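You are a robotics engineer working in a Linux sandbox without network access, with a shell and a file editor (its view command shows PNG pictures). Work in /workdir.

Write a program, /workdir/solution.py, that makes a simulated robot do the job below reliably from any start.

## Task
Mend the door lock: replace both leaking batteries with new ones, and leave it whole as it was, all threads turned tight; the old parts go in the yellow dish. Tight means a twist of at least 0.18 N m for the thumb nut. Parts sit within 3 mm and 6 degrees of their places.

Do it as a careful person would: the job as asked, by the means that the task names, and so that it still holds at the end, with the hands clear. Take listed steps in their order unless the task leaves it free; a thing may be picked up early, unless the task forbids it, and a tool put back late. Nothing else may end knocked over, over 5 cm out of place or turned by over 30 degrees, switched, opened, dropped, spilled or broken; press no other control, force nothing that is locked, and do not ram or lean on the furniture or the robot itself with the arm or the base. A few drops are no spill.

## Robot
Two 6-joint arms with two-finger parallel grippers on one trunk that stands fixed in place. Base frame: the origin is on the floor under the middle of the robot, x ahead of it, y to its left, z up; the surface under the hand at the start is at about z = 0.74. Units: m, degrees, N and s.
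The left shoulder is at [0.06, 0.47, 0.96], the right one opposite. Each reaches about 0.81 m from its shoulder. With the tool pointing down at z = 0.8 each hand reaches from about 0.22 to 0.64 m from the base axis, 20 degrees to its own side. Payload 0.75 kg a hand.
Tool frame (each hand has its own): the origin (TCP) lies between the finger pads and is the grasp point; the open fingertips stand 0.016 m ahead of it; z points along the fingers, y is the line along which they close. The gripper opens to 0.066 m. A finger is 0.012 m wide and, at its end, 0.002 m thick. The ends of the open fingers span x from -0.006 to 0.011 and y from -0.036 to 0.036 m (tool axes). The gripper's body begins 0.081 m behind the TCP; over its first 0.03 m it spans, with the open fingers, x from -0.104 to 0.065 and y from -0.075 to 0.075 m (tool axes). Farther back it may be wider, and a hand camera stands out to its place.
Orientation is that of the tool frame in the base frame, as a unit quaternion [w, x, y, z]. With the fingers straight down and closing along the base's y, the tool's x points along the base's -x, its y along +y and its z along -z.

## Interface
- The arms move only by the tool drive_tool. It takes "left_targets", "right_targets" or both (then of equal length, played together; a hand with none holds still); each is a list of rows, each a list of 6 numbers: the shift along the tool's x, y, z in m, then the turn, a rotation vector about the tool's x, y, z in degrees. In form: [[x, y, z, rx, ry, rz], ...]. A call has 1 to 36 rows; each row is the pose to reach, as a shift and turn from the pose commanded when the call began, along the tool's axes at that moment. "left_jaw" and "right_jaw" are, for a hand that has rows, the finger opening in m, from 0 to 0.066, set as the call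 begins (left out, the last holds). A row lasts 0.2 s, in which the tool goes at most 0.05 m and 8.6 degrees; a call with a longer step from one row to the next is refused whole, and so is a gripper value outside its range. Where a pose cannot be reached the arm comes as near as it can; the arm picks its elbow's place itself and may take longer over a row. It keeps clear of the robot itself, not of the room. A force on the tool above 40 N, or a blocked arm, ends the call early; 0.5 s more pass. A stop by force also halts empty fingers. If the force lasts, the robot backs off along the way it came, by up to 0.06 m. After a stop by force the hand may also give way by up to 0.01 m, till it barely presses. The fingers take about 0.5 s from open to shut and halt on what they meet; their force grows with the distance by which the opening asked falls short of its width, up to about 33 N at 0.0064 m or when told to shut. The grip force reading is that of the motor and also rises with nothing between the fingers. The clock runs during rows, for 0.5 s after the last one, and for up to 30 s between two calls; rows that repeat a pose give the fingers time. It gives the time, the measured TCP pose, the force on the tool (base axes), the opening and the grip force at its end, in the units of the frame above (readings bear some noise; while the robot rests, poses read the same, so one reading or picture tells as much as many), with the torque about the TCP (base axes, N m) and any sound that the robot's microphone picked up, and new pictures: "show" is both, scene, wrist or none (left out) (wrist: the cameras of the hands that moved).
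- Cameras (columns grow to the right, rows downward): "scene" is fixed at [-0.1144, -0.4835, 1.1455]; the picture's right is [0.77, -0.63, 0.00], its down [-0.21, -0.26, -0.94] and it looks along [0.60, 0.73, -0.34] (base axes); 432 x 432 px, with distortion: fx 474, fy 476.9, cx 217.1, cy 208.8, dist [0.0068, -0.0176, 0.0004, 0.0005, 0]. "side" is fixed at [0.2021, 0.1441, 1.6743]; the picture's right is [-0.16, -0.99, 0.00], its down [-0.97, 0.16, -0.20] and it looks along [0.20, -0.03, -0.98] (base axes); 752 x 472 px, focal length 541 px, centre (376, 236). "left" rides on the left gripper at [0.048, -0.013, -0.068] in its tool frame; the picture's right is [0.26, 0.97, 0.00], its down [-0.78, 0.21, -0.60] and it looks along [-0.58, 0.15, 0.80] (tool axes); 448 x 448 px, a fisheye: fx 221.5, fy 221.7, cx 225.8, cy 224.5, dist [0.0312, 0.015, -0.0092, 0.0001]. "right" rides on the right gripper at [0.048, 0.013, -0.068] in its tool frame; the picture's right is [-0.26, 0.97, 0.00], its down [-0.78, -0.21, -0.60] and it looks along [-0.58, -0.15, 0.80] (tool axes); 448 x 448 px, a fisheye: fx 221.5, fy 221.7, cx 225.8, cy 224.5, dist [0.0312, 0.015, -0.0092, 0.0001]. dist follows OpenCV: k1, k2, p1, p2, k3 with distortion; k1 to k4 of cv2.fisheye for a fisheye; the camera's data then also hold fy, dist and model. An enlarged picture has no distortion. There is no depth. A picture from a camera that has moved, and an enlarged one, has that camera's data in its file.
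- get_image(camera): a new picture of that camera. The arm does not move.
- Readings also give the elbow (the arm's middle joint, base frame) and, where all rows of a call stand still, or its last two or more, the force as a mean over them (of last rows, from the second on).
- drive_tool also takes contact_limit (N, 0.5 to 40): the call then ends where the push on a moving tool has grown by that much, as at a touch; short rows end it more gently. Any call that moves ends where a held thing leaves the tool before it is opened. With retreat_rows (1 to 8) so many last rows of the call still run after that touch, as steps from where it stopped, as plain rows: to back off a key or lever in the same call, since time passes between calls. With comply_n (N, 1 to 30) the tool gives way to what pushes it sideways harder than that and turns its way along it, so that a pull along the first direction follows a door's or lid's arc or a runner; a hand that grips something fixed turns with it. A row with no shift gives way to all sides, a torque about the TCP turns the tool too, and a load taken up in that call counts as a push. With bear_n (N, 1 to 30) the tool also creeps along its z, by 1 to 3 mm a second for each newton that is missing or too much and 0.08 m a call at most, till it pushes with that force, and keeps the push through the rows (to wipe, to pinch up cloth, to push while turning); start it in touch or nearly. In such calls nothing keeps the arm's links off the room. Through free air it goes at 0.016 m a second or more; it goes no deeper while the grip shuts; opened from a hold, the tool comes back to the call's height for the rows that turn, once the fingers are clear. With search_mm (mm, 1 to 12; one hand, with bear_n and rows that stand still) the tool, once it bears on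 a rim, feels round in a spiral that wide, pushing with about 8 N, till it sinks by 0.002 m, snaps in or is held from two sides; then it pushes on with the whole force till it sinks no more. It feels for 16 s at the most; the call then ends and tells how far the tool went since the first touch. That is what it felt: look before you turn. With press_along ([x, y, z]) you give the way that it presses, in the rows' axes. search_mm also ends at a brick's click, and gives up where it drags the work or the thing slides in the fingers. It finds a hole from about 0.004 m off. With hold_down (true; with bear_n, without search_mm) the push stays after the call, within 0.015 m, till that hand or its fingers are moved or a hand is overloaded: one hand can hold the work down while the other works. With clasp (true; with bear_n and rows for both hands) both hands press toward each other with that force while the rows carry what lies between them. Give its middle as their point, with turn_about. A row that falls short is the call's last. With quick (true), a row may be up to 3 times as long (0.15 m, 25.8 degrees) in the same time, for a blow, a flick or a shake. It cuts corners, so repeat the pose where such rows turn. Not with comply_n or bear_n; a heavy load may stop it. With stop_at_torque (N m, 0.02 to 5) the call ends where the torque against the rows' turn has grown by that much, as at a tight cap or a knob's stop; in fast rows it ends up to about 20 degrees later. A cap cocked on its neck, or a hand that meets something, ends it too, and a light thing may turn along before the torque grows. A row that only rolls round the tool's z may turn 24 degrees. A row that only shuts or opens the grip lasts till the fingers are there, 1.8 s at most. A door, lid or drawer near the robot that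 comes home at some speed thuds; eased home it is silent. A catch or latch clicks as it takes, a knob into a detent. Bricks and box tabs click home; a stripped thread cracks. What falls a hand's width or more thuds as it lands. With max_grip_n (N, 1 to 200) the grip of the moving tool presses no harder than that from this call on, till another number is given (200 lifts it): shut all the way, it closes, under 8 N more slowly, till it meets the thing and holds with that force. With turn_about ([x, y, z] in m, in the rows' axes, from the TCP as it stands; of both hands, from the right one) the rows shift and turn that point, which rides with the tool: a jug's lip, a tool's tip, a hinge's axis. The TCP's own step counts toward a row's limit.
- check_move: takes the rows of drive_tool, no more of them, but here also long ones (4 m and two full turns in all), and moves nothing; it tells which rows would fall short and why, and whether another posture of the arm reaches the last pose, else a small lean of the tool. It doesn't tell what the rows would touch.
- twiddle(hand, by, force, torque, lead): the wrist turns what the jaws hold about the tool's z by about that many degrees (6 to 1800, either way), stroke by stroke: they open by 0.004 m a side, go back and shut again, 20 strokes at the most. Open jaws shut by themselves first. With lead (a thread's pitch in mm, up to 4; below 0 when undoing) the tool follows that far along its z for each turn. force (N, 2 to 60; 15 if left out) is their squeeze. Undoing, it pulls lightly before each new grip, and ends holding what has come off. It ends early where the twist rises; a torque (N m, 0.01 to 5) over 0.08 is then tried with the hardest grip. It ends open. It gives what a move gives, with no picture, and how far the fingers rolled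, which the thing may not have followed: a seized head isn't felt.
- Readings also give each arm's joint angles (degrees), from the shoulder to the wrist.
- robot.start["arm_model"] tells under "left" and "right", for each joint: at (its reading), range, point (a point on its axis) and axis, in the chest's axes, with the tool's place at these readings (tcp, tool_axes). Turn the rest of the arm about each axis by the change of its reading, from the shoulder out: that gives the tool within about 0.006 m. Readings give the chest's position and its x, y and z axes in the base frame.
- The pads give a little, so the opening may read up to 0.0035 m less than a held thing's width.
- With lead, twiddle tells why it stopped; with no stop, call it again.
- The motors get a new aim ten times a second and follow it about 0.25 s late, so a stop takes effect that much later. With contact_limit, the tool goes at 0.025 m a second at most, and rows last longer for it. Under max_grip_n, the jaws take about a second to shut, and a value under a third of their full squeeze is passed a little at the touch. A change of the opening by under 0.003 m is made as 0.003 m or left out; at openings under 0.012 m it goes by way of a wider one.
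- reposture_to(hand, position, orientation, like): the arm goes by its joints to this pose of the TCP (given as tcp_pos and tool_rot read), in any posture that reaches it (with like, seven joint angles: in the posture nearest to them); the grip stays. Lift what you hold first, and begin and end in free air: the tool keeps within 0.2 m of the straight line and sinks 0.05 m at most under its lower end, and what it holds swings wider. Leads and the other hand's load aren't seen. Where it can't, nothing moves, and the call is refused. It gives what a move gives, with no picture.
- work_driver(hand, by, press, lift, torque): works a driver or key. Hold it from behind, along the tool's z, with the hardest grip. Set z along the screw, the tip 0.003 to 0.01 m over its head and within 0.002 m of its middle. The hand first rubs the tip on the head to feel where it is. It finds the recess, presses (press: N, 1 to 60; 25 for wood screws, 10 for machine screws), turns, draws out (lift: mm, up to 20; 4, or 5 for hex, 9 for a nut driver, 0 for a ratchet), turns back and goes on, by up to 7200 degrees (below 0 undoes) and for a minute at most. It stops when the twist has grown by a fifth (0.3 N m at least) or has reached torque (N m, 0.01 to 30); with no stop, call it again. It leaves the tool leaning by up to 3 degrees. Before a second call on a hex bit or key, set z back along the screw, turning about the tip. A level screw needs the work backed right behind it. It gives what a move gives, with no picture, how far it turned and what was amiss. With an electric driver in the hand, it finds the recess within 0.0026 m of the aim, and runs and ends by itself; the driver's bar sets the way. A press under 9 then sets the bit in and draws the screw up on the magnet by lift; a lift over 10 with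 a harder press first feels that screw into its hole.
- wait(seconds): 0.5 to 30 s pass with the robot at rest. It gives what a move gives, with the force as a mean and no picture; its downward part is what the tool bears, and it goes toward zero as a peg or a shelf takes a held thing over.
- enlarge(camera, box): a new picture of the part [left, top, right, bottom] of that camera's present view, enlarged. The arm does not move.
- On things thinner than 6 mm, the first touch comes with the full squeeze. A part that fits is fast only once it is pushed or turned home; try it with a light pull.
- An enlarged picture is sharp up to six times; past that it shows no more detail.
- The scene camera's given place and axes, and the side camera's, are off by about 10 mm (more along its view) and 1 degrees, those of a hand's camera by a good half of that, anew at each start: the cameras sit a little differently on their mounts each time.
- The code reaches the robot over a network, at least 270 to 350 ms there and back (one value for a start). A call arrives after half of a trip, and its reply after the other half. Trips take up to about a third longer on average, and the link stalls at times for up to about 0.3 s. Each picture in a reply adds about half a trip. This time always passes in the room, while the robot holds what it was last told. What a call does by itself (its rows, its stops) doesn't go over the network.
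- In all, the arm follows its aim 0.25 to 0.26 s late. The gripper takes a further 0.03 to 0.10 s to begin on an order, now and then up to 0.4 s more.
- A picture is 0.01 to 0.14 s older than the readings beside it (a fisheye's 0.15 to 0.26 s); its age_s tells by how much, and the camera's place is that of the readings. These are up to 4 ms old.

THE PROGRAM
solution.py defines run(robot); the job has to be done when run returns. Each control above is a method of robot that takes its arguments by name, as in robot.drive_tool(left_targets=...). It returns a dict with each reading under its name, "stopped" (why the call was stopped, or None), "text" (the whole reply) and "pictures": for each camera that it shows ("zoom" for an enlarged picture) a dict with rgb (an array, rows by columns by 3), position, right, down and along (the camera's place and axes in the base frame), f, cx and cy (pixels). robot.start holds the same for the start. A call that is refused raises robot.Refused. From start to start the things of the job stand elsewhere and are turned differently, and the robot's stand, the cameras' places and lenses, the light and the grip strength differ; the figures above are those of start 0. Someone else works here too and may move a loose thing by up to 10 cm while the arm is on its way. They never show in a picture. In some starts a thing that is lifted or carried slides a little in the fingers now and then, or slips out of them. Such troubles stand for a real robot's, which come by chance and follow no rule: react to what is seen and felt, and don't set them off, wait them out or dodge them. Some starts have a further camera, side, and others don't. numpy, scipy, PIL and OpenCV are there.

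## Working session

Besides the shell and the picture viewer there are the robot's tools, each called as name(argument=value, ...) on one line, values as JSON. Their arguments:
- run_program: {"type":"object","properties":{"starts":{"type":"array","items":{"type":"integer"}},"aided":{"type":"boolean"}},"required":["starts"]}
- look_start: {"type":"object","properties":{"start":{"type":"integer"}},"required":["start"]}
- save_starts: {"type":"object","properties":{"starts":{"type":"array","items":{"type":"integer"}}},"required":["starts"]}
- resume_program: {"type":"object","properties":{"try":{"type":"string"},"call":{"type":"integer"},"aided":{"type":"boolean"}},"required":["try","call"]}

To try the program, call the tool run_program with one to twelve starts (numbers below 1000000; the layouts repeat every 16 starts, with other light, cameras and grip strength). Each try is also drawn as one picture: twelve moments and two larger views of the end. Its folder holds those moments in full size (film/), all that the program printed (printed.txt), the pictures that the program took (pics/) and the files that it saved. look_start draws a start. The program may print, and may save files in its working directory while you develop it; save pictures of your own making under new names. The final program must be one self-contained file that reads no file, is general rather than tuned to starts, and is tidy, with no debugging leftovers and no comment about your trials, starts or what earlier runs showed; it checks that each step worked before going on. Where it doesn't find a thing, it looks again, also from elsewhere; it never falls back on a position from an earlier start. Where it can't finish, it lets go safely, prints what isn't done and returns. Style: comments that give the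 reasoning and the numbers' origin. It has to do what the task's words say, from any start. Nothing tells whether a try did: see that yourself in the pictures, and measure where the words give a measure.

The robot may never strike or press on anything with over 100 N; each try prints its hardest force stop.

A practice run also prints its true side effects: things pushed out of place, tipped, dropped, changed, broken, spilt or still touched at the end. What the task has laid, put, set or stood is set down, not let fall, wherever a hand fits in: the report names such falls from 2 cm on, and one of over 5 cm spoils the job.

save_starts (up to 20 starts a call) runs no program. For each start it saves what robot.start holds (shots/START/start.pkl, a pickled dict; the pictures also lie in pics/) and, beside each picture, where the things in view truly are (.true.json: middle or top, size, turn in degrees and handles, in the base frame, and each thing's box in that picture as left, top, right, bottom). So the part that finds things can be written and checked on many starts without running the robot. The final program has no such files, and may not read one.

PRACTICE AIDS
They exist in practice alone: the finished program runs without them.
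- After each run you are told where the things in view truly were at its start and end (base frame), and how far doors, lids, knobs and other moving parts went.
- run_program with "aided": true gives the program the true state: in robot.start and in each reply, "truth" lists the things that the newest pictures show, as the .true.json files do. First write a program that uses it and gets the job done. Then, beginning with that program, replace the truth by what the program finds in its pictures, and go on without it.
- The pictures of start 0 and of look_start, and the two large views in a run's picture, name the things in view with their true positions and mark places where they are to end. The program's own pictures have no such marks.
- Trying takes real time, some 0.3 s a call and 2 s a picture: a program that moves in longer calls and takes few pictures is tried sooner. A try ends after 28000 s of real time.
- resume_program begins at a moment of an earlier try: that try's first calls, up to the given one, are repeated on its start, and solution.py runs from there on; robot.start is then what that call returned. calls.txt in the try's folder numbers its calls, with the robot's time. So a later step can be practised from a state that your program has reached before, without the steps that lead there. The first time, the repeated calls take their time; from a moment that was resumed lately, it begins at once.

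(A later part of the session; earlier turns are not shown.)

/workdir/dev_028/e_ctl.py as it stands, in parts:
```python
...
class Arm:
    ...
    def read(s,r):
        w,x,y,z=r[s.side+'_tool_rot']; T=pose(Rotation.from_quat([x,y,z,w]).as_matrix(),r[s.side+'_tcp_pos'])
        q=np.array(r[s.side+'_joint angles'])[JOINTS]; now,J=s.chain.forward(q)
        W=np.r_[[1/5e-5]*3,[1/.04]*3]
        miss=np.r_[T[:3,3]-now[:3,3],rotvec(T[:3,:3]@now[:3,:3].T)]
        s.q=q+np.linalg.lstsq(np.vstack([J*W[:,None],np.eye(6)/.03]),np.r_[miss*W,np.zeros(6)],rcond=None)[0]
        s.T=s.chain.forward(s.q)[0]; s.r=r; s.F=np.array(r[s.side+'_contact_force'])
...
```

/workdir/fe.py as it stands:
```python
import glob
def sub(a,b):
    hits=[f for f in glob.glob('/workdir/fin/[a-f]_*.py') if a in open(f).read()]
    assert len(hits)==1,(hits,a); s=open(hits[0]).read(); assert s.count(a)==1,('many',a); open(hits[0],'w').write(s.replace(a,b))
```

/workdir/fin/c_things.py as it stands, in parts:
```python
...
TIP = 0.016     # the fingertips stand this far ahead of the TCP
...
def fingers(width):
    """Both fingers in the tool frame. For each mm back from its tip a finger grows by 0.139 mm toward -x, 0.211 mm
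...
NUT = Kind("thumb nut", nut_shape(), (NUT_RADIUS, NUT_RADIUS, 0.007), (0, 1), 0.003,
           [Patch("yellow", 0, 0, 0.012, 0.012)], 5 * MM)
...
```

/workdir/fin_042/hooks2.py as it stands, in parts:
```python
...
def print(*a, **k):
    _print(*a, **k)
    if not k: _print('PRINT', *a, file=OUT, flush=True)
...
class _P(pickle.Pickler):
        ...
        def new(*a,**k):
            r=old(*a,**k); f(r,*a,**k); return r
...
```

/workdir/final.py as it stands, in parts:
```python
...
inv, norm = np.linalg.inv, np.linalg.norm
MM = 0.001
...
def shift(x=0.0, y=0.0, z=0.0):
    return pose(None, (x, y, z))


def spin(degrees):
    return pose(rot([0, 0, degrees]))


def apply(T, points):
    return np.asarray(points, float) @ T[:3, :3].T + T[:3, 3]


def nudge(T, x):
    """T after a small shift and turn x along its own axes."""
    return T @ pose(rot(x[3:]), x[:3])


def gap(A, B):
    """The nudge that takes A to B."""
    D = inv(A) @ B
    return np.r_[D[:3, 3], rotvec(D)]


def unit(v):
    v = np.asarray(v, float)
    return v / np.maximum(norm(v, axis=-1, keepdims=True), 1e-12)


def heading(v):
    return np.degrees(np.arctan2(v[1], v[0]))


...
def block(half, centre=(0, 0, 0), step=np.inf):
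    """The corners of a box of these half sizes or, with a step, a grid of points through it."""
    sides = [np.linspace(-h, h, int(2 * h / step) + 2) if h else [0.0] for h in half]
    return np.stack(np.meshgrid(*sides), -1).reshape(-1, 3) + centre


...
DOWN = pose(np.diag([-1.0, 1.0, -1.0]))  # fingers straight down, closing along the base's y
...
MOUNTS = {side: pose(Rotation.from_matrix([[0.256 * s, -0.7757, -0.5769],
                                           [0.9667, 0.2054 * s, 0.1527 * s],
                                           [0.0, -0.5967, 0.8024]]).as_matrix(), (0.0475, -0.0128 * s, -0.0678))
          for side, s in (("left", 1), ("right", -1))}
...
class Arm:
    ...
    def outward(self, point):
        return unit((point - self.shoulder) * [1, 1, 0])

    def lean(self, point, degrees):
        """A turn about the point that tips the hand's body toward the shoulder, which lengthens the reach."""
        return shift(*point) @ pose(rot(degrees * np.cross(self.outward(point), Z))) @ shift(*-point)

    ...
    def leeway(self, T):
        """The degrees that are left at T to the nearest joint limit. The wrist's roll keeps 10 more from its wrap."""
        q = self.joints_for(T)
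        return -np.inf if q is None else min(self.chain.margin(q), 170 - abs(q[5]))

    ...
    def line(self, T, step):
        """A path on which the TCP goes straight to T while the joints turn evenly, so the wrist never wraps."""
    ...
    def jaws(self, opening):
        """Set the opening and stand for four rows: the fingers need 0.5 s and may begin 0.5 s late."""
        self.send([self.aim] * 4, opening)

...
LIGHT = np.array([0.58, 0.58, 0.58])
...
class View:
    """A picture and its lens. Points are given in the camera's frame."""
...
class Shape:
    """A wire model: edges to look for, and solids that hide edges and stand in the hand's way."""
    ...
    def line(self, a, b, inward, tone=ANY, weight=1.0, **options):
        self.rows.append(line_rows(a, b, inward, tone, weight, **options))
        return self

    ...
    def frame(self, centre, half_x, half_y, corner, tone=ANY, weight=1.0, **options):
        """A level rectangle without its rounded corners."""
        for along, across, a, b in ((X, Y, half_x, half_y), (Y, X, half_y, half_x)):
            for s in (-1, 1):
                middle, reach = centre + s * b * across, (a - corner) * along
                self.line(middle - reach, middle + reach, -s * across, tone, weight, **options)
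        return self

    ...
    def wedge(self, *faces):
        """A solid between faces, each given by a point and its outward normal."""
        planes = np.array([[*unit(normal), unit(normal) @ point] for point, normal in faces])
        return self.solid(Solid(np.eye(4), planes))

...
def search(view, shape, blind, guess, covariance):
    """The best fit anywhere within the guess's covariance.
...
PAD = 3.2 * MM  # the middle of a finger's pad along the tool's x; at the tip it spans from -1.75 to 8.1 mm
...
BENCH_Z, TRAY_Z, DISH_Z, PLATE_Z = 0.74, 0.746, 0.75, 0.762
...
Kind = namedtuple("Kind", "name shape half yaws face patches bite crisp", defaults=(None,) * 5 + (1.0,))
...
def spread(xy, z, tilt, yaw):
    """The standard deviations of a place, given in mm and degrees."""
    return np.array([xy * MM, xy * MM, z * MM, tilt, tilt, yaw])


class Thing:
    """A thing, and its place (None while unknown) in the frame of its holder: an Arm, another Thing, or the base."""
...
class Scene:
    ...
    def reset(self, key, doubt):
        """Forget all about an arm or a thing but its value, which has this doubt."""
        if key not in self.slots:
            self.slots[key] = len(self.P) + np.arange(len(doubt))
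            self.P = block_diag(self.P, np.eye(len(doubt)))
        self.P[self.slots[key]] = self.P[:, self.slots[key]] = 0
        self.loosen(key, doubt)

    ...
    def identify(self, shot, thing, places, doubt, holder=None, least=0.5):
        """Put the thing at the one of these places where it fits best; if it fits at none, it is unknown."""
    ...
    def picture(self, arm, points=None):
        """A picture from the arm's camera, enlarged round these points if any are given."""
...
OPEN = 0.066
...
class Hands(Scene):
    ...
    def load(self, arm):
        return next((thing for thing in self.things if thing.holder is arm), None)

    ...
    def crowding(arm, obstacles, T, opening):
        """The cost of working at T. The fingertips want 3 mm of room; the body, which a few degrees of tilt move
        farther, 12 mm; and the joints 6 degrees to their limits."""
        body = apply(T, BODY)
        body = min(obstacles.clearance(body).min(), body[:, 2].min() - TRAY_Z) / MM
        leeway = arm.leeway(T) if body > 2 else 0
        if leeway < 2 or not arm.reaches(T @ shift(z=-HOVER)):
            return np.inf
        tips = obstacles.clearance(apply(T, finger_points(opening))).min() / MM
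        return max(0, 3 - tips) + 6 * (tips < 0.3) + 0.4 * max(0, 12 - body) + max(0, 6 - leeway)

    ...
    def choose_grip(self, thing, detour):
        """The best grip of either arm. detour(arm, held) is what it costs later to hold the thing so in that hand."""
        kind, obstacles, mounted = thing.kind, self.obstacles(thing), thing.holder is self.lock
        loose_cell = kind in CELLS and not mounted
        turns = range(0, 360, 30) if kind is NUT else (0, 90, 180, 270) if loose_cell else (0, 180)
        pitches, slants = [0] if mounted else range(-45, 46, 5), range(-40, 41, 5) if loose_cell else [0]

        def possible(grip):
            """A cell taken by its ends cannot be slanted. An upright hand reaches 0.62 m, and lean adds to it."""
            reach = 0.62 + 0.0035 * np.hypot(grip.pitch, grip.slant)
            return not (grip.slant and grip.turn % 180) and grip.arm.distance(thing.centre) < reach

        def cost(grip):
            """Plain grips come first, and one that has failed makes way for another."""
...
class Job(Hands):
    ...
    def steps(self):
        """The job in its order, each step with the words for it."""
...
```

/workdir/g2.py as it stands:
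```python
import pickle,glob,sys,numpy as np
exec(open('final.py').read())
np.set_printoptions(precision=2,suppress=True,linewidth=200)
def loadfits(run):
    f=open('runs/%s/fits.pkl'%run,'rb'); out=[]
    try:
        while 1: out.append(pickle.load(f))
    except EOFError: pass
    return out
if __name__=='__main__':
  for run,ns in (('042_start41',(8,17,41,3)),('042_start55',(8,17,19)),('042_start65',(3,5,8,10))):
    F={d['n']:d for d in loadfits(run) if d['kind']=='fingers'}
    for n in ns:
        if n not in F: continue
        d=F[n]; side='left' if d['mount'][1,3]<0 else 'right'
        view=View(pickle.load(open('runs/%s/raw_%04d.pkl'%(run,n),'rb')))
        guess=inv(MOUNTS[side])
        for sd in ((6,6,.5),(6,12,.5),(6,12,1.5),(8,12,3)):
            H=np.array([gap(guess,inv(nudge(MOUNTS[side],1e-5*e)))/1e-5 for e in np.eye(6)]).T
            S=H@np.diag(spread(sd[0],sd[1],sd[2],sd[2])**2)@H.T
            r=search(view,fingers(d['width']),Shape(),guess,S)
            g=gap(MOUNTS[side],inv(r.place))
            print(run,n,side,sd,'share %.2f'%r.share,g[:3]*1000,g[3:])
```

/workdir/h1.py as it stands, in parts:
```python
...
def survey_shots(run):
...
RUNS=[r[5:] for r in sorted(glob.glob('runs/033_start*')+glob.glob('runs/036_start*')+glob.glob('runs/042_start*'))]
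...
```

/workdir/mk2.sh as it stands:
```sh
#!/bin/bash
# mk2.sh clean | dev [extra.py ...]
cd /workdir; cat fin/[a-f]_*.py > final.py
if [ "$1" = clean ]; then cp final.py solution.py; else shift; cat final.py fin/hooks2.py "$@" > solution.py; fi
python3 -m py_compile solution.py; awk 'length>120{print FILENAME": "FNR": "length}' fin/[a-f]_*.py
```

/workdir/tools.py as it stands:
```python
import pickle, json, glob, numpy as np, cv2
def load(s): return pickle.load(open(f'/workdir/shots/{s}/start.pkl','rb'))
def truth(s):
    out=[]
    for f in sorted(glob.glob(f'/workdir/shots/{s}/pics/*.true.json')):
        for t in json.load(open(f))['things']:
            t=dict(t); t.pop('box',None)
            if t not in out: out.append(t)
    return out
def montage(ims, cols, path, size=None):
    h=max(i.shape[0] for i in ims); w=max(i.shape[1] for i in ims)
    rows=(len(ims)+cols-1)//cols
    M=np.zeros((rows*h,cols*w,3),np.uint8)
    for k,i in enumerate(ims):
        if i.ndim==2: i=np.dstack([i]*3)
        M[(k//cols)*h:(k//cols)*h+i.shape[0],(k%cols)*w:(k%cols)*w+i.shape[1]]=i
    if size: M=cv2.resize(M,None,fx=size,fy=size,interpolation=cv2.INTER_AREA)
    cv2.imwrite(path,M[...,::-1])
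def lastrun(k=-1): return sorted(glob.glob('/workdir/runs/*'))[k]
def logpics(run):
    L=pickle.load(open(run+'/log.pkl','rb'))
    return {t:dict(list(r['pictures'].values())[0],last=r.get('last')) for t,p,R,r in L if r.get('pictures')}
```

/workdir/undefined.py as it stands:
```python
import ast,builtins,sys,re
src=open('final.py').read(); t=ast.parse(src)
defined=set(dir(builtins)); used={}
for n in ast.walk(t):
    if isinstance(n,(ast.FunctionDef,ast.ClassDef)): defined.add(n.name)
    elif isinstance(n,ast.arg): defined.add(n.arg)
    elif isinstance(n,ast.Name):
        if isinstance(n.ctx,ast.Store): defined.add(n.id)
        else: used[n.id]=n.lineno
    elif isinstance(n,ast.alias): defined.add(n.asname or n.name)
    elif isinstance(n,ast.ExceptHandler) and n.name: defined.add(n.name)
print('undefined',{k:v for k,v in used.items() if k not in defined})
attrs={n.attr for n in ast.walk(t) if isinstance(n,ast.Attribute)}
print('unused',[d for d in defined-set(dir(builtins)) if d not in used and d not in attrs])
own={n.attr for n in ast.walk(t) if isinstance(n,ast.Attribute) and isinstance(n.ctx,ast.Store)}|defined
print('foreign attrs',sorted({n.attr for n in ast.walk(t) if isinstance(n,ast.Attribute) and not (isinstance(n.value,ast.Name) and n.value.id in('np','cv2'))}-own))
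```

```bash
cd /workdir; python3 - <<'E'
from fe import sub
sub('''PAD = 3.2 * MM  # the middle of a finger's pad along the tool's x; at the tip it spans from -1.75 to 8.1 mm''',
'''PAD = 3.2 * MM  # the middle of a finger's pad along the tool's x; at the tip it spans from -1.7 to 8 mm''')
sub('''    """Both fingers in the tool frame. For each mm back from its tip a finger grows by 0.139 mm toward -x, 0.211 mm
    toward +x and 0.406 mm outward."""
    shape = Shape()
    for s in (-1, 1):
        front, back = np.array([8.13 * MM, s * width / 2, TIP]), np.array([-1.75 * MM, s * width / 2, TIP])
        outer = front + [0.23 * MM, s * 1.28 * MM, 0]
        shape.line(front, back, s * Y, -LIGHT, step=0.6 * MM)
        shape.line(back, back + 0.016 * np.array([-0.139, 0, -1]), X + s * Y, -LIGHT, step=1 * MM)
        shape.line(outer, outer + 0.022 * np.array([0.211, s * 0.406, -1]), -X - s * Y, -LIGHT, step=1 * MM)
        shape.wedge((front, Z), (front, -s * Y), (back, [-1, 0, 0.139]), (outer, [1, 0, 0.211]),
                    (outer, [0, s, 0.406]), (-0.08 * Z, -Z))
''','''    """Both fingers in the tool frame. For each mm back from its tip a finger grows by 0.32 mm toward -x and 0.2 mm
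    toward +x, while its inner face runs outward by 0.084 mm and its outer face by 0.437 mm."""
    shape = Shape()
    for s in (-1, 1):
        front, back = np.array([7.95 * MM, s * width / 2, TIP]), np.array([-1.7 * MM, s * width / 2, TIP])
        outer = front + s * 1.9 * MM * Y
        shape.line(front, back, s * Y, -LIGHT, step=0.6 * MM)
        shape.line(back, back + 0.016 * np.array([-0.32, s * 0.084, -1]), X + s * Y, -LIGHT, step=1 * MM)
        shape.line(outer, outer + 0.022 * np.array([0.2, s * 0.437, -1]), -X - s * Y, -LIGHT, step=1 * MM)
        shape.wedge((front, Z), (front, [0, -s, -0.084]), (back, [-1, 0, 0.32]), (outer, [1, 0, 0.2]),
                    (outer, [0, s, 0.437]), (-0.08 * Z, -Z))
''')
sub('''spread(6, 6, 0.5, 0.5)])''','''spread(5, 10, 0.5, 0.5)])''')
sub('''            # camera sits a good half of 10 mm and of 1 degree off.''','''            # camera sits a good half of 10 mm and of 1 degree off, and more along its view.''')
E
./mk2.sh dev; cat > h4.py <<'E'
from h1 import *
def step(view,width,mount,P,least=0):
    guess=inv(mount)
    H=np.array([gap(guess,inv(nudge(mount,1e-5*e)))/1e-5 for e in np.eye(6)]).T
    S=H@P@H.T+np.diag(spread(.06,.06,.06,.06)**2)
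    r=search(view,fingers(width),Shape(),guess,S); gain=P@H.T@inv(S)
    return r.share,nudge(mount,gain@gap(guess,r.place)),P-gain@(S-inv(inv(S)+r.information))@gain.T
if __name__=='__main__':
  rows=pickle.load(open('mounts.pkl','rb'))
  for run in RUNS:
    A=loadfits(run)
    for side in ('left','right'):
        R=[r for r in rows if r[0]==run and r[1]==side]
        if not R: continue
        zs=[(View(pickle.load(open('runs/%s/raw_%04d.pkl'%(run,r[7]),'rb'))),[d for d in A if d['n']==r[7]][0]['width']) for r in sorted(R,key=lambda r:-r[2])]
        st='shots/%s/start.pkl'%run.split('start')[1]; coarse=[]
        if os.path.exists(st):
            s=pickle.load(open(st,'rb')); coarse=[(View(s['pictures'][side]),s[side+'_gripper_width'])]
        else:
            sh=survey_shots(run); s=sh[0 if side=='left' else 3]; coarse=[(s.view,s.width)]
        out=[]
        for seq in (zs,coarse+zs):
            m,P=MOUNTS[side],np.diag(spread(5,10,.5,.5)**2); t=''
            for v,w in seq:
                sh,m,P=step(v,w,m,P); t+='%.2f '%sh
            g=gap(MOUNTS[side],m); out.append(t+'%s %s'%((g[:3]*1000).round(1),g[3:].round(1)))
        print(run,side[0],'%-58s'%out[0],'|',out[1],flush=True)
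E
```

```text
(no output)
```

save_starts(starts=[41,55,65,44])

```text
shots/41: start.pkl, pics/000_scene.true.json, pics/000_right.true.json, pics/000_left.true.json, pics/000_side.true.json
shots/55: start.pkl, pics/000_scene.true.json, pics/000_right.true.json, pics/000_left.true.json, pics/000_side.true.json
shots/65: start.pkl, pics/000_scene.true.json, pics/000_right.true.json, pics/000_left.true.json, pics/000_side.true.json
shots/44: start.pkl, pics/000_scene.true.json, pics/000_right.true.json, pics/000_left.true.json, pics/000_side.true.json
```

```bash
cd /workdir; time python3 h4.py
```

```text
033_start25 l 0.97 0.89 [-0.5  0.5  1.1] [ 0.4 -0.5 -0.9]                | 0.98 0.97 0.89 [-0.8  0.4  1.3] [ 0.4 -0.3 -0.9]
033_start25 r 0.99 0.97 [-0.7  7.3  3.7] [ 0.1  0.5 -0.2]                | 0.93 0.99 0.97 [-0.9  7.4  3.7] [ 0.1  0.7 -0.2]
033_start26 l 0.97 0.94 [1.7 2.  1.7] [ 0.   0.  -0.2]                   | 0.95 0.97 0.94 [1.3 1.9 1.9] [-0.   0.3 -0.2]
033_start26 r 0.96 0.91 [ 2.1 -2.1  3.2] [-0.1 -0.2  0.1]                | 0.91 0.96 0.91 [ 2.3 -2.1  3.2] [-0.2 -0.3  0. ]
033_start27 l 0.99 0.97 [-3.9 -0.   3.9] [ 0.2 -0.3 -0. ]                | 0.94 0.99 0.97 [-4.2 -0.1  3.9] [ 0.2 -0.1 -0. ]
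033_start27 r 0.96 [-5.1 -6.   3.2] [ 0.2  0.  -0.2]                     | 0.94 0.96 [-5.7 -6.   3.2] [ 0.2  0.4 -0.3]
033_start28 l 0.97 0.07 [ 6.1  3.7 -1.6] [ 0.1  0.1 -0.3]                | 0.94 0.97 0.06 [ 6.1  3.7 -1.5] [ 0.1  0.2 -0.3]
033_start28 r 0.97 0.02 [-4.2  2.6  0.2] [-0.1  0.1 -0.5]                | 0.96 0.97 0.03 [-4.6  2.7  0.4] [-0.1  0.4 -0.5]
036_start29 l 0.99 0.99 [-0.4  7.5  0.2] [-0.   0.  -0.7]                | 0.95 0.99 0.99 [-0.6  7.4  0.3] [-0.   0.2 -0.7]
036_start29 r 0.86 0.94 [ 4.  -2.2 -6.2] [ 0.6 -0.2  0. ]                | 0.96 0.86 0.92 [ 4.  -2.2 -6.1] [ 0.5 -0.1  0. ]
036_start31 l 0.98 0.02 [ 4.5 -3.3  5.9] [ 0.2  0.3 -0.7]                | 0.90 0.98 0.03 [ 3.8 -3.6  6.1] [-0.   0.7 -0.6]
036_start31 r 0.96 0.02 [-3.2  2.6  7.4] [-0.2 -0.3  0.1]                | 0.96 0.96 0.02 [-3.8  2.6  7.5] [-0.2  0.1  0.2]
036_start40 l 0.99 0.96 [ 0.6 -2.5 14.6] [ 0.1  0.4 -0.6]                | 0.96 0.99 0.96 [ 0.2 -2.6 14.7] [-0.   0.7 -0.6]
036_start40 r 0.92 0.89 [-0.3  1.4  1.4] [0.1 0.5 0.8]                   | 0.86 0.92 0.89 [-0.5  1.4  1.5] [0.1 0.6 0.8]
036_start46 l 0.98 0.98 [-2.6 -1.8  1. ] [ 0.1 -0.  -0.4]                | 0.90 0.98 0.98 [-3.  -2.   1.2] [ 0.   0.2 -0.4]
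036_start46 r 0.98 0.97 [ -1.9   4.3 -12.1] [-0.2  0.5 -0.2]             | 0.96 0.98 0.97 [ -2.    4.3 -11.9] [-0.1  0.5 -0.3]
036_start48 l 0.99 0.99 [ 1.6  5.6 -4.1] [ 0.5 -0.2  0.5]                | 0.94 0.99 0.99 [ 1.5  5.6 -3.9] [ 0.5 -0.1  0.6]
036_start48 r 0.90 0.92 [-0.7 -1.7  7.3] [-0.2  0.1  0.5]                | 0.92 0.89 0.92 [-0.9 -1.8  7.4] [-0.2  0.3  0.5]
036_start49 l 0.99 0.98 [ 1.9 -5.2 -2. ] [-0.2  0.1 -0.1]                | 0.98 0.99 0.98 [ 1.6 -5.3 -1.7] [-0.2  0.3 -0.1]
036_start49 r 0.85 0.96 [-1.2  7.5 10.6] [-0.3  0.1  0.4]                | 0.92 0.85 0.96 [-1.4  7.5 10.7] [-0.4  0.3  0.4]
036_start51 l 0.95 0.92 [ -0.   -1.8 -11.6] [ 0.1 -0.2 -0.5]             | 0.95 0.95 0.92 [  0.   -1.9 -11.5] [ 0.  -0.2 -0.5]
036_start51 r 0.95 0.99 [ 3.4  0.6 -6.5] [-0.  -0.1 -0.1]                | 0.98 0.95 0.99 [ 3.5  0.6 -6.4] [-0.  -0.1 -0.1]
036_start52 l 0.97 0.92 [-2.9 -1.   3.7] [ 0.2 -0.3 -0. ]                | 0.89 0.97 0.92 [-3.2 -1.1  3.8] [ 0.2 -0.1 -0. ]
036_start52 r 0.93 0.98 [-0.3  2.5 -5.5] [0.4 0.4 0.2]                   | 0.99 0.93 0.98 [-0.4  2.6 -5.4] [0.4 0.5 0.1]
036_start53 l 1.00 0.99 [ -2.5  -3.2 -12.9] [ 0.5 -0.  -0.3]             | 0.98 1.00 1.00 [ -2.5  -3.1 -12.7] [ 0.5  0.  -0.3]
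036_start53 r 0.91 0.97 [ 4.3 -5.1  5.1] [0.6 0.1 0.2]                   | 0.93 0.91 0.92 [ 4.1 -5.2  5. ] [0.5 0.3 0.3]
036_start54 l 0.98 [ 3.9 -2.5 13.9] [0.3 0.1 0.4]                        | 0.97 0.99 [ 3.8 -2.9 14. ] [0.  0.3 0.4]
036_start54 r 0.93 0.01 [ -1.4  -5.8 -14.2] [ 0.5 -0.1  0.4]             | 0.99 0.93 0.01 [ -1.   -5.5 -14. ] [ 0.7 -0.3  0.4]
042_start41 l 0.99 0.98 [-2.1 -0.5  5.5] [-0.4 -0.2  0.3]                | 0.99 0.99 0.98 [-2.5 -0.6  5.7] [-0.4  0.1  0.3]
042_start41 r 0.66 [ 3.8  3.7 18.8] [-0.1  0.2 -0.3]                     | 0.97 0.98 [ 3.3  3.  18.8] [-0.2  0.2  0.5]
042_start42 l 1.00 1.00 [  0.6  -3.5 -10.2] [ 0.1  0.1 -0.1]             | 0.94 1.00 1.00 [  0.5  -3.4 -10. ] [ 0.2  0.2 -0.1]
042_start42 r 0.96 0.98 [-2.6  0.  -8.4] [-0.1  0.2 -0. ]                | 0.93 0.96 0.98 [-2.7  0.1 -8.3] [-0.1  0.2 -0. ]
042_start43 l 0.99 0.99 [-5.2 -5.9 -3.2] [ 0.2 -0.1  0.7]                | 0.98 0.99 0.99 [-5.4 -6.  -3. ] [0.2 0.1 0.6]
042_start43 r 0.83 0.91 [ 0.7  2.2 -2.4] [-0.4  0.1  0. ]                | 0.93 0.83 0.91 [ 0.7  2.2 -2.2] [-0.4  0.2  0. ]
042_start44 l 0.99 0.95 [-2.4 -0.4  1.9] [-0.1 -0.2 -0.8]                | 0.98 0.99 0.95 [-2.7 -0.4  2. ] [-0.2  0.1 -0.8]
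042_start44 r 0.99 0.96 [-0.7  0.9  4.7] [ 0.7 -0.  -0.4]                | 0.93 0.99 0.96 [-0.9  0.9  4.8] [ 0.7  0.1 -0.4]
042_start45 l 0.96 0.91 [ 2.3 -2.6 -1.3] [-0.2 -0.2 -0.1]                | 0.93 0.96 0.92 [ 2.  -2.7 -1. ] [-0.3  0.  -0.1]
042_start45 r 0.90 0.93 [ 2.4  0.7 -4.5] [ 0.   0.2 -0.4]                | 0.96 0.90 0.93 [ 2.2  0.8 -4.4] [ 0.   0.3 -0.4]
042_start47 l 0.98 0.97 [ 1.4  2.  -5.2] [ 0.3 -0.3 -0.2]                | 0.97 0.98 0.97 [ 1.3  2.  -5. ] [ 0.3 -0.2 -0.2]
042_start47 r 0.88 0.86 [1.7 2.9 1.1] [0.3 0.5 0.1]                      | 0.96 0.88 0.86 [1.5 3.  1.2] [0.3 0.6 0.1]
042_start54 l 0.98 [ 3.9 -2.5 13.9] [0.3 0.1 0.4]                        | 0.97 0.98 [ 3.8 -2.9 14. ] [0.  0.3 0.4]
042_start54 r 0.93 0.01 [ -1.5  -5.9 -14.2] [ 0.5 -0.1  0.4]             | 0.99 0.93 0.01 [ -1.   -5.5 -14. ] [ 0.7 -0.3  0.4]
042_start55 l 0.99 0.97 [-0.   2.1 -0.5] [ 0.  -0.2 -0. ]                | 0.99 0.99 0.98 [-0.4  2.1 -0.6] [-0.  0.  0.]
042_start55 r 0.91 0.99 [-1.  -0.2 18.5] [-0.1  0.1  0.2]                | 0.92 0.91 0.99 [-1.2 -0.3 18.5] [-0.2  0.3  0.3]
042_start56 l 0.98 0.95 [-0.6 -0.5 -5.6] [-0.1  0.1  0.5]                | 0.94 0.98 0.95 [-0.9 -0.6 -5.4] [-0.1  0.3  0.5]
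042_start56 r 0.93 [-3.2  7.5 -5.6] [-0.1 -0.1  0.9]                     | 0.90 0.93 [-3.1  7.6 -5.5] [-0.  -0.2  0.8]
042_start62 l 0.97 0.95 [ 0.4  6.1 -3.5] [ 0.1 -0.3 -0. ]                | 0.95 0.97 0.95 [ 0.2  6.  -3.3] [ 0.1 -0.2  0. ]
042_start62 r 0.97 0.86 [ 3.   1.2 -9.7] [0.  0.1 0.1]                   | 0.94 0.97 0.86 [ 3.1  1.3 -9.4] [0.1 0.  0.1]
042_start64 l 0.99 0.99 [ 0.1 -0.6 -8.4] [-0.3 -0.6  0.3]                | 0.95 0.99 0.99 [ 0.2 -0.6 -8.3] [-0.3 -0.6  0.3]
042_start64 r 0.96 0.95 [ 5.4  0.4 -0.8] [ 0.8 -0.3  0. ]                | 0.90 0.96 0.96 [ 5.2  0.4 -0.8] [ 0.7 -0.1  0. ]
042_start65 l 0.75 0.88 [1.9 7.1 7.5] [-0.3 -0.1 -0.2]                   | 0.83 0.75 0.88 [1.6 7.  7.5] [-0.3  0.2 -0.2]
042_start65 r 0.89 0.91 [-2.1 -3.  -1.7] [ 0.5 -0.1 -0.2]                | 0.79 0.89 0.91 [-2.3 -2.9 -1.7] [ 0.5 -0.  -0.2]
real	0m36.780s
user	0m36.249s
sys	0m1.705s
```

```bash
cd /workdir; python3 - <<'E'
from fe import sub
sub('''    points = np.stack([-1.75 * MM - 0.139 * d - spare + u * (10.15 * MM + 0.35 * d + 2 * spare),
                       s * (width / 2 + v * (1.3 * MM + 0.406 * d + spare)), TIP - d], -1)''',
'''    points = np.stack([-1.7 * MM - 0.32 * d - spare + u * (9.65 * MM + 0.52 * d + 2 * spare),
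                       s * (width / 2 + v * (1.9 * MM + 0.437 * d + spare)), TIP - d], -1)''')
sub('''        for arm in self.arms:
            # The hands lie 2 to 6 degrees but only millimetres off, which puts most of it in the wrist. A hand's
            # camera sits a good half of 10 mm and of 1 degree off, and more along its view.
            self.reset(arm, np.r_[1.0, 1.0, 1.0, 2.5, 2.5, 2.5, spread(5, 10, 0.5, 0.5)])
''','''        for arm in self.arms:
            self.uncalibrate(arm)

    def uncalibrate(self, arm):
        """The hands lie 2 to 6 degrees but only millimetres off, which puts most of it in the wrist. A hand's camera
        sits a good half of 10 mm and of 1 degree off, and more along its view."""
        arm.offsets, arm.mount = np.zeros(6), MOUNTS[arm.side]
        self.reset(arm, np.r_[1.0, 1.0, 1.0, 2.5, 2.5, 2.5, spread(5, 10, 0.5, 0.5)])
''')
sub('''        """Place the camera against the fingertips; two known openings give it the scale."""
        for opening in (0.05, 0.02):
            arm.jaws(opening)
            tips = Thing(Kind("fingers", fingers(arm.width)))
            shot = self.picture(arm, apply(arm.tool, block((0.017, opening / 2 + 0.02, 0), (PAD, 0, TIP))))
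            seen = self.identify(shot, tips, [np.eye(4)], spread(0.05, 0.05, 0.05, 0.05), arm, 0.7)
            tips.place = None
            if not seen:
                return False
        return True
''','''        """Place the camera against the fingertips: roughly in the plain picture, where its errors come to few pixels,
        then in two enlarged ones. The known openings give the scale."""
        for opening, enlarged in ((OPEN, False), (0.05, True), (0.02, True)):
            arm.jaws(opening)
            tips = Thing(Kind("fingers", fingers(arm.width)))
            around = apply(arm.tool, block((0.017, opening / 2 + 0.02, 0), (PAD, 0, TIP)))
            shot = self.picture(arm, around if enlarged else None)
            seen = self.identify(shot, tips, [np.eye(4)], spread(0.05, 0.05, 0.05, 0.05), arm, 0.7)
            tips.place = None
            if not seen:
                self.uncalibrate(arm)  # the fault may lie with an earlier picture
                return False
        return True
''')
sub('''OPEN = 0.066
HOVER = 0.045 ''','''HOVER = 0.045 ''')
sub('''TIP = 0.016     # the fingertips stand''','''OPEN = 0.066    # the fingers' widest opening
TIP = 0.016     # the fingertips stand''')
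E
./mk2.sh dev; python3 undefined.py; cat > h5.py <<'E'
import pickle,sys,types,numpy as np,glob
def world(src):
    G={'__name__':'solution'}; exec(src,G); return G
def restore(G,path):
    class U(pickle.Unpickler):
        def persistent_load(s,p): return None if p[0]=='spy' else G[p[1]]
    return U(open(path,'rb')).load()[2]
old=world(''.join(open(f).read() for f in sorted(glob.glob('fin_042/[a-f]_*.py')))); new=world(open('final.py').read())
def best(G,job,part):
    res=[]
    ch=G['cheapest']
    def cheapest(o,s,limit=np.inf):
        r=ch(o,s,limit); res.append(None if r is None else next(c for c,x in o if x is r)+s(r)); return r
    G['cheapest']=cheapest
    try: g=job.choose_grip(part,job.prefer_worker); out='%s %4d %3d %3d %5.2f'%(g.arm.side[0],*g[1:],res[-1])
    except G['Trouble'] as e: out='TROUBLE'
    G['cheapest']=ch
    return out
if __name__=='__main__':
  for run in sorted(glob.glob('runs/042_start*')+glob.glob('runs/036_start*')):
    for k in (0,1,2,3,4,5,6,7,9,10,11,12):
        outs=[]
        for G in (old,new):
            try: job=restore(G,'%s/ck_%d.pkl'%(run,k))
            except FileNotFoundError: break
            part=job.steps()[k+1][1].args[0]
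            if not part.known: break
            outs.append(best(G,job,part))
        if len(outs)==2 and (outs[0][:-5]!=outs[1][:-5] or abs(float(outs[0][-5:])-float(outs[1][-5:]))>0.5): print(run,k,part.kind.name,outs,flush=True)
  job=restore(new,'runs/042_start44/ck_7.pkl'); G=new
  job.leaflet.place=G['shift'](0.64,0.331,0.74)@G['spin'](-95)
  for yaw in range(-90,90,15):
    job.new[1].place=G['shift'](0.649,0.04,0.7482)@G['spin'](yaw); print(yaw,best(G,job,job.new[1]))
E
time python3 h5.py
```

```text
undefined {}
unused ['_', 'run']
foreign attrs ['LinAlgError', 'Refused', '_make', '_replace', 'append', 'argmax', 'as_matrix', 'as_rotvec', 'astype', 'bite', 'cholesky', 'copy', 'crisp', 'default_rng', 'drive_tool', 'enlarge', 'entry', 'extend', 'from_matrix', 'from_quat', 'from_rotvec', 'get', 'get_image', 'index', 'items', 'join', 'lstsq', 'mean', 'patches', 'permutation', 'pitch', 'pop', 'press', 'ravel', 'reduceat', 'reposture_to', 'reshape', 'tolist', 'wait']
runs/036_start29 4 leaking cell ['l    0   0   0  1.65', 'l    0   0   0  2.56']
runs/036_start29 5 leaking cell ['l    0   0   0  1.64', 'l    0   0   0  2.56']
runs/036_start31 4 leaking cell ['l    0   0   0  1.65', 'l    0   0   0  2.53']
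runs/036_start31 5 leaking cell ['l    0   0   0  1.71', 'l    0   0   0  2.59']
runs/036_start31 6 fresh cell ['l    0   0  -5 10.87', 'l    0   0 -10 11.57']
runs/036_start40 4 leaking cell ['l    0   0   0  1.71', 'l    0   0   0  2.57']
runs/036_start40 5 leaking cell ['l    0   0   0  1.65', 'l    0   0   0  2.54']
runs/036_start46 4 leaking cell ['l    0   0   0  1.62', 'l    0   0   0  2.55']
runs/036_start46 5 leaking cell ['l    0   0   0  1.66', 'l    0   0   0  2.58']
runs/036_start46 9 strap ['l    0 -10   0  2.69', 'l    0  -5   0  2.83']
runs/036_start48 4 leaking cell ['l    0   0   0  1.63', 'l    0   0   0  2.51']
runs/036_start48 5 leaking cell ['l    0   0   0  1.82', 'l    0   0   0  2.65']
runs/036_start48 10 cover ['l    0   0   0  2.56', 'l    0   0   0 11.44']
runs/036_start49 4 leaking cell ['l    0   0   0  1.64', 'l    0   0   0  2.59']
runs/036_start49 5 leaking cell ['l    0   0   0  1.74', 'l    0   0   0  2.68']
runs/036_start49 6 fresh cell ['l  180   0  10  0.96', 'l    0   0  15  1.58']
runs/036_start49 10 cover ['l    0   0   0  0.17', 'l  180   0   0  0.28']
runs/036_start51 4 leaking cell ['l    0   0   0  1.61', 'l    0   0   0  2.58']
runs/036_start51 5 leaking cell ['l    0   0   0  1.60', 'l    0   0   0  2.58']
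runs/036_start51 6 fresh cell ['r  180   0   0  3.45', 'r  180   0  -5  3.46']Traceback (most recent call last):
  File "/workdir/h5.py", line 29, in <module>
    if len(outs)==2 and (outs[0][:-5]!=outs[1][:-5] or abs(float(outs[0][-5:])-float(outs[1][-5:]))>0.5): print(run,k,part.kind.name,outs,flush=True)
                                                           ~~~~~^^^^^^^^^^^^^^
ValueError: could not convert string to float: 'OUBLE'

real	1m41.788s
user	3m8.547s
sys	0m0.762s
```

```bash
cd /workdir; sed -i "s/except G\['Trouble'\] as e: out='TROUBLE'/except G['Trouble'] as e: out='TROUBLE 99.99'/; s/if len(outs)==2 and (/if len(outs)==2 and part.kind.name!='leaking cell' and ('TROUBLE' in outs[0] or /; s/for k in (0,1,2,3,4,5,6,7,9,10,11,12)/for k in (6,7,9,10,11,12)/" h5.py; time OMP_NUM_THREADS=1 python3 h5.py
```

```text
runs/036_start31 6 fresh cell ['l    0   0  -5 10.87', 'l    0   0 -10 11.57']
runs/036_start46 9 strap ['l    0 -10   0  2.69', 'l    0  -5   0  2.83']
runs/036_start48 10 cover ['l    0   0   0  2.56', 'l    0   0   0 11.44']
runs/036_start49 6 fresh cell ['l  180   0  10  0.96', 'l    0   0  15  1.58']
runs/036_start49 10 cover ['l    0   0   0  0.17', 'l  180   0   0  0.28']
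runs/036_start51 6 fresh cell ['r  180   0   0  3.45', 'r  180   0  -5  3.46']
runs/036_start51 9 strap ['TROUBLE 99.99', 'TROUBLE 99.99']
runs/036_start53 9 strap ['TROUBLE 99.99', 'TROUBLE 99.99']
runs/036_start53 12 thumb nut ['l    0   0   0  0.12', 'l   30   0   0  0.05']
runs/042_start45 11 thumb nut ['l   90   0   0  0.07', 'l   30   0   0  0.08']
runs/042_start47 6 fresh cell ['l    0   0   0 10.95', 'l    0   0  -5 11.64']
runs/042_start55 6 fresh cell ['l    0  25  10  5.26', 'l  180 -30  10  6.72']
runs/042_start55 12 thumb nut ['l  120   0   0  0.03', 'l  150   0   0  0.05']
runs/042_start56 7 fresh cell ['r  180 -10 -20  5.77', 'r  180 -15 -15  5.87']
runs/042_start56 11 thumb nut ['l   30   0   0  0.02', 'l   60   0   0  0.05']
runs/042_start62 7 fresh cell ['l    0  15 -30  4.35', 'l    0  20 -25  4.43']
runs/042_start65 10 cover ['l    0   0   0  0.17', 'l  180   0   0  0.28']
runs/042_start65 12 thumb nut ['l   30   0   0  0.01', 'l   90   0   0  0.14']
-90 TROUBLE 99.99
-75 TROUBLE 99.99
-60 l    0 -40  25 17.17
-45 TROUBLE 99.99
-30 TROUBLE 99.99
-15 TROUBLE 99.99
0 TROUBLE 99.99
15 TROUBLE 99.99
30 TROUBLE 99.99
45 TROUBLE 99.99
60 TROUBLE 99.99
75 TROUBLE 99.99
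real	4m52.729s
user	4m51.728s
sys	0m0.624s
```

```bash
cd /workdir; grep -H -E "FOUND|PRINT Trying" runs/033_start*/log.txt runs/036_start*/log.txt runs/042_start*/log.txt | grep -v "camera does not" | cut -c6-150; cat > h6.py <<'E'
from h5 import *
G=new; globals().update({k:v for k,v in G.items() if not k.startswith('__')})
np.set_printoptions(precision=2,suppress=True,linewidth=200)
job=restore(new,'runs/042_start44/ck_7.pkl')
job.leaflet.place=shift(0.64,0.331,0.74)@spin(-95)
print(job.arms[0].chain.limits, job.arms[0].shoulder, job.arms[0].chain.points)
arm=job.arms[0]
for d in (0.62,0.66,0.70,0.73,0.76,0.79,0.82):
    p=arm.shoulder*[1,1,0]+d*unit([0.8,-0.6,0])+0.758*Z
    print(d,[ '%d:%.0f'%(l,arm.leeway(arm.lean(p,l)@shift(*p)@spin(-37)@DOWN)) for l in range(0,66,5)])
for run in ('036_start51','036_start53'):
    j=restore(new,'runs/%s/ck_9.pkl'%run); print(run,j.strap.centre,heading(j.strap.world[:2,0]))
E
python3 h6.py
```

```text
033_start26/log.txt:PRINT Trying again, as there is no sign of the fresh cell.
033_start26/log.txt:   FOUND fresh cell [363.51 172.55 786.04] None
036_start48/log.txt:   FOUND yellow dish [ 274.61 -107.56  758.24] None
036_start48/log.txt:PRINT Trying again, as the thumb nut slipped out of the fingers.
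036_start48/log.txt:   FOUND thumb nut [392.02  74.29 809.61] lock
036_start49/log.txt:PRINT Trying again, as the fingers did not close on the strap.
036_start51/log.txt:   FOUND yellow dish [ 253.91 -120.33  758.4 ] None
036_start51/log.txt:PRINT Trying again, as the fingers did not get round the strap.
036_start53/log.txt:PRINT Trying again, as the fingers did not get round the strap.
036_start54/log.txt:   FOUND yellow dish [237.88 -28.66 758.49] None
036_start54/log.txt:PRINT Trying again, as the leaking cell has not come off.
036_start54/log.txt:PRINT Trying again, as the fingers did not close on the leaking cell.
036_start54/log.txt:PRINT Trying again, as the fingers did not close on the leaking cell.
036_start54/log.txt:PRINT Trying again, as the fingers did not close on the leaking cell.
036_start54/log.txt:PRINT Trying again, as the fingers did not close on the leaking cell.
036_start54/log.txt:PRINT Trying again, as the fingers did not close on the leaking cell.
036_start54/log.txt:PRINT Trying again, as the fingers did not close on the leaking cell.
036_start54/log.txt:PRINT Trying again, as the fingers did not close on the leaking cell.
042_start43/log.txt:   FOUND yellow dish [297.63 -54.04 758.06] None
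042_start44/log.txt:PRINT Trying again, as there is no sign of the fresh cell.
042_start54/log.txt:   FOUND yellow dish [236.03 -31.67 758.53] None
042_start64/log.txt:   FOUND yellow dish [ 278.04 -101.39  758.69] None
[[-175.  175.]
 [-104.   70.]
 [   2.  178.]
 [-175.  175.]
 [-105.  126.]
 [-175.  175.]] [0.06 0.47 0.96] [[0.06 0.47 0.91]
 [0.06 0.47 0.96]
 [0.03 0.48 1.26]
 [0.21 0.42 1.25]
 [0.31 0.39 1.24]
 [0.31 0.39 1.13]]
0.62 ['0:-inf', '5:-inf', '10:5', '15:10', '20:14', '25:16', '30:18', '35:20', '40:20', '45:21', '50:20', '55:20', '60:19', '65:17']
0.66 ['0:-inf', '5:-inf', '10:-inf', '15:-inf', '20:2', '25:7', '30:10', '35:12', '40:14', '45:15', '50:15', '55:14', '60:14', '65:12']
0.7 ['0:-inf', '5:-inf', '10:-inf', '15:-inf', '20:-inf', '25:-inf', '30:-inf', '35:2', '40:5', '45:7', '50:8', '55:8', '60:7', '65:7']
0.73 ['0:-inf', '5:-inf', '10:-inf', '15:-inf', '20:-inf', '25:-inf', '30:-inf', '35:-inf', '40:-inf', '45:-inf', '50:-inf', '55:1', '60:1', '65:1']
0.76 ['0:-inf', '5:-inf', '10:-inf', '15:-inf', '20:-inf', '25:-inf', '30:-inf', '35:-inf', '40:-inf', '45:-inf', '50:-inf', '55:-inf', '60:-inf', '65:-inf']
0.79 ['0:-inf', '5:-inf', '10:-inf', '15:-inf', '20:-inf', '25:-inf', '30:-inf', '35:-inf', '40:-inf', '45:-inf', '50:-inf', '55:-inf', '60:-inf', '65:-inf']
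0.82 ['0:-inf', '5:-inf', '10:-inf', '15:-inf', '20:-inf', '25:-inf', '30:-inf', '35:-inf', '40:-inf', '45:-inf', '50:-inf', '55:-inf', '60:-inf', '65:-inf']
036_start51 [0.24 0.22 0.75] -96.0551233963452
036_start53 [0.24 0.2  0.75] -85.11716569502573
```

```bash
cd /workdir; cat > h7.py <<'E'
from h5 import *
import time
src=open('final.py').read()
variants={'now':src,'pitch55':src.replace('range(-45, 46, 5)','range(-55, 56, 5)')}
variants['floor']=variants['pitch55'].replace('body[:, 2].min() - TRAY_Z','body[:, 2].min() - BENCH_Z')
for name in sys.argv[1:]:
    G=world(variants[name]); globals().update({k:v for k,v in G.items() if not k.startswith('__')})
    job=restore(G,'runs/042_start44/ck_7.pkl'); job.leaflet.place=None; arm=job.arms[0]
    for d in (0.69,0.71,0.73):
        p=arm.shoulder*[1,1,0]+d*unit([0.85,-0.53,0])+0.7482*Z; t0=time.time(); out=[]
        for yaw in range(0,180,20):
            job.new[1].place=shift(*p)@spin(-32+yaw); out.append(best(G,job,job.new[1]))
        print(name,d,' | '.join(out),'%.0fs'%(time.time()-t0),flush=True)
E
export OMP_NUM_THREADS=1; (python3 h7.py now > o1.txt &  python3 h7.py pitch55 floor > o2.txt; wait); cat o1.txt o2.txt
```

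```text
now 0.69 l    0 -35   0  3.62 | l    0 -40   0  4.21 | l    0 -35 -15  6.45 | l  180   5 -35  6.89 | l    0   0 -35  5.69 | l  180   0 -35  5.68 | l    0   5 -35  6.88 | l  180 -35 -15  6.47 | l  180 -40   0  4.23 33s
now 0.71 l    0 -45   0  6.84 | l    0 -40 -10  7.99 | l    0 -30 -30  9.55 | l    0 -20 -35  9.66 | l  180   5 -40  7.85 | l    0   5 -40  7.86 | l  180 -20 -35  9.65 | l  180 -30 -30  9.54 | l  180 -40 -10  8.00 33s
now 0.73 TROUBLE 99.99 | TROUBLE 99.99 | TROUBLE 99.99 | TROUBLE 99.99 | TROUBLE 99.99 | TROUBLE 99.99 | TROUBLE 99.99 | TROUBLE 99.99 | TROUBLE 99.99 30s
pitch55 0.69 l    0 -35   0  3.62 | l    0 -40   0  4.21 | l    0 -35 -15  6.45 | l  180   5 -35  6.89 | l    0   0 -35  5.69 | l  180   0 -35  5.68 | l    0   5 -35  6.88 | l  180 -35 -15  6.47 | l  180 -40   0  4.23 35s
pitch55 0.71 l    0 -45   0  6.84 | l    0 -40 -10  7.99 | l    0 -30 -30  9.55 | l    0 -20 -35  9.66 | l  180   5 -40  7.85 | l    0   5 -40  7.86 | l  180 -20 -35  9.65 | l  180 -30 -30  9.54 | l  180 -40 -10  8.00 33s
pitch55 0.73 TROUBLE 99.99 | TROUBLE 99.99 | TROUBLE 99.99 | TROUBLE 99.99 | TROUBLE 99.99 | TROUBLE 99.99 | TROUBLE 99.99 | TROUBLE 99.99 | TROUBLE 99.99 31s
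floor 0.69 l    0 -35   0  3.62 | l    0 -40   0  4.21 | l    0 -35 -15  6.45 | l  180   5 -35  6.89 | l    0   0 -35  5.69 | l  180   0 -35  5.68 | l    0   5 -35  6.88 | l  180 -35 -15  6.47 | l  180 -40   0  4.23 41s
floor 0.71 l    0 -45   0  5.24 | l    0 -45  -5  7.56 | l    0 -30 -30  9.41 | l    0 -20 -35  9.66 | l  180   5 -40  7.85 | l    0   5 -40  7.86 | l  180 -20 -35  9.65 | l  180 -30 -30  9.39 | l  180 -45  -5  7.58 39s
floor 0.73 TROUBLE 99.99 | l    0 -45 -20 14.87 | TROUBLE 99.99 | TROUBLE 99.99 | TROUBLE 99.99 | TROUBLE 99.99 | TROUBLE 99.99 | TROUBLE 99.99 | l  180 -45 -20 14.86 31s
```

```bash
cd /workdir; python3 - <<'E'
from fe import sub
sub('''# A grip from above is turned about the vertical from closing across the thing, pitched about the closing line, and
# (round a cell only) slanted about the thing's own axis. The last two reach into corners and to the far side.''',
'''# A grip from above is turned about the vertical from closing across the thing, pitched about the closing line, and
# slanted about the thing's long axis. The last two reach into corners and to the far side.''')
sub('''        pitches, slants = [0] if mounted else range(-45, 46, 5), range(-40, 41, 5) if loose_cell else [0]
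''','''        pitches = [0] if mounted else range(-45, 46, 5)
        slants = [0] if mounted or kind is NUT else range(-40, 41, 5) if loose_cell else range(-15, 16, 5)
''')
sub('''            """Plain grips come first, and one that has failed makes way for another."""
            return (abs(grip.pitch) / 10 + abs(grip.slant) / 12 + 2 * (loose_cell and grip.turn % 180 > 0)
''','''            """Plain grips come first, and one that has failed makes way for another. A slant does not matter to a
            round cell, but it tips a part with flat sides."""
            return (abs(grip.pitch) / 10 + abs(grip.slant) / (12 if loose_cell else 2) + 2 * (loose_cell and grip.turn % 180 > 0)
''')
sub('''            return (abs(grip.pitch) / 10 + abs(grip.slant) / (12 if loose_cell else 2) + 2 * (loose_cell and grip.turn % 180 > 0)
                    + 3 * self''','''            return (abs(grip.pitch) / 10 + abs(grip.slant) / (12 if loose_cell else 2)
                    + 2 * (loose_cell and grip.turn % 180 > 0)
                    + 3 * self''')
E
./mk2.sh dev; cat > h8.py <<'E'
from h5 import *
for run in ('036_start51','036_start53'):
    j=restore(new,'runs/%s/ck_9.pkl'%run); print(run,best(new,j,j.strap))
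j=restore(new,'runs/036_start48/ck_10.pkl'); print(j.cover.centre,best(new,j,j.cover))
E
python3 h8.py; python3 - <<'E'
import re,pickle,numpy as np
from tools import montage
ims=[]
for run in ('042_start54','042_start42','042_start55','042_start56','042_start62','042_start64'):
    log=open('runs/%s/log.txt'%run).read(); n=int(re.search(r'see #(\d+)',log.split('STEP 8')[1]).group(1))
    im=pickle.load(open('runs/%s/raw_%04d.pkl'%(run,n),'rb'))['rgb']; ims.append(np.clip((im/255.)**.7*255,0,255).astype('u1'))
montage(ims,3,'m.png')
E
```

```text
036_start51 l    0   0  -5  4.75
036_start53 l    0   0  -5  4.78
[0.25547348 0.1497429  0.76388037] l    0   0  -5  2.59
```

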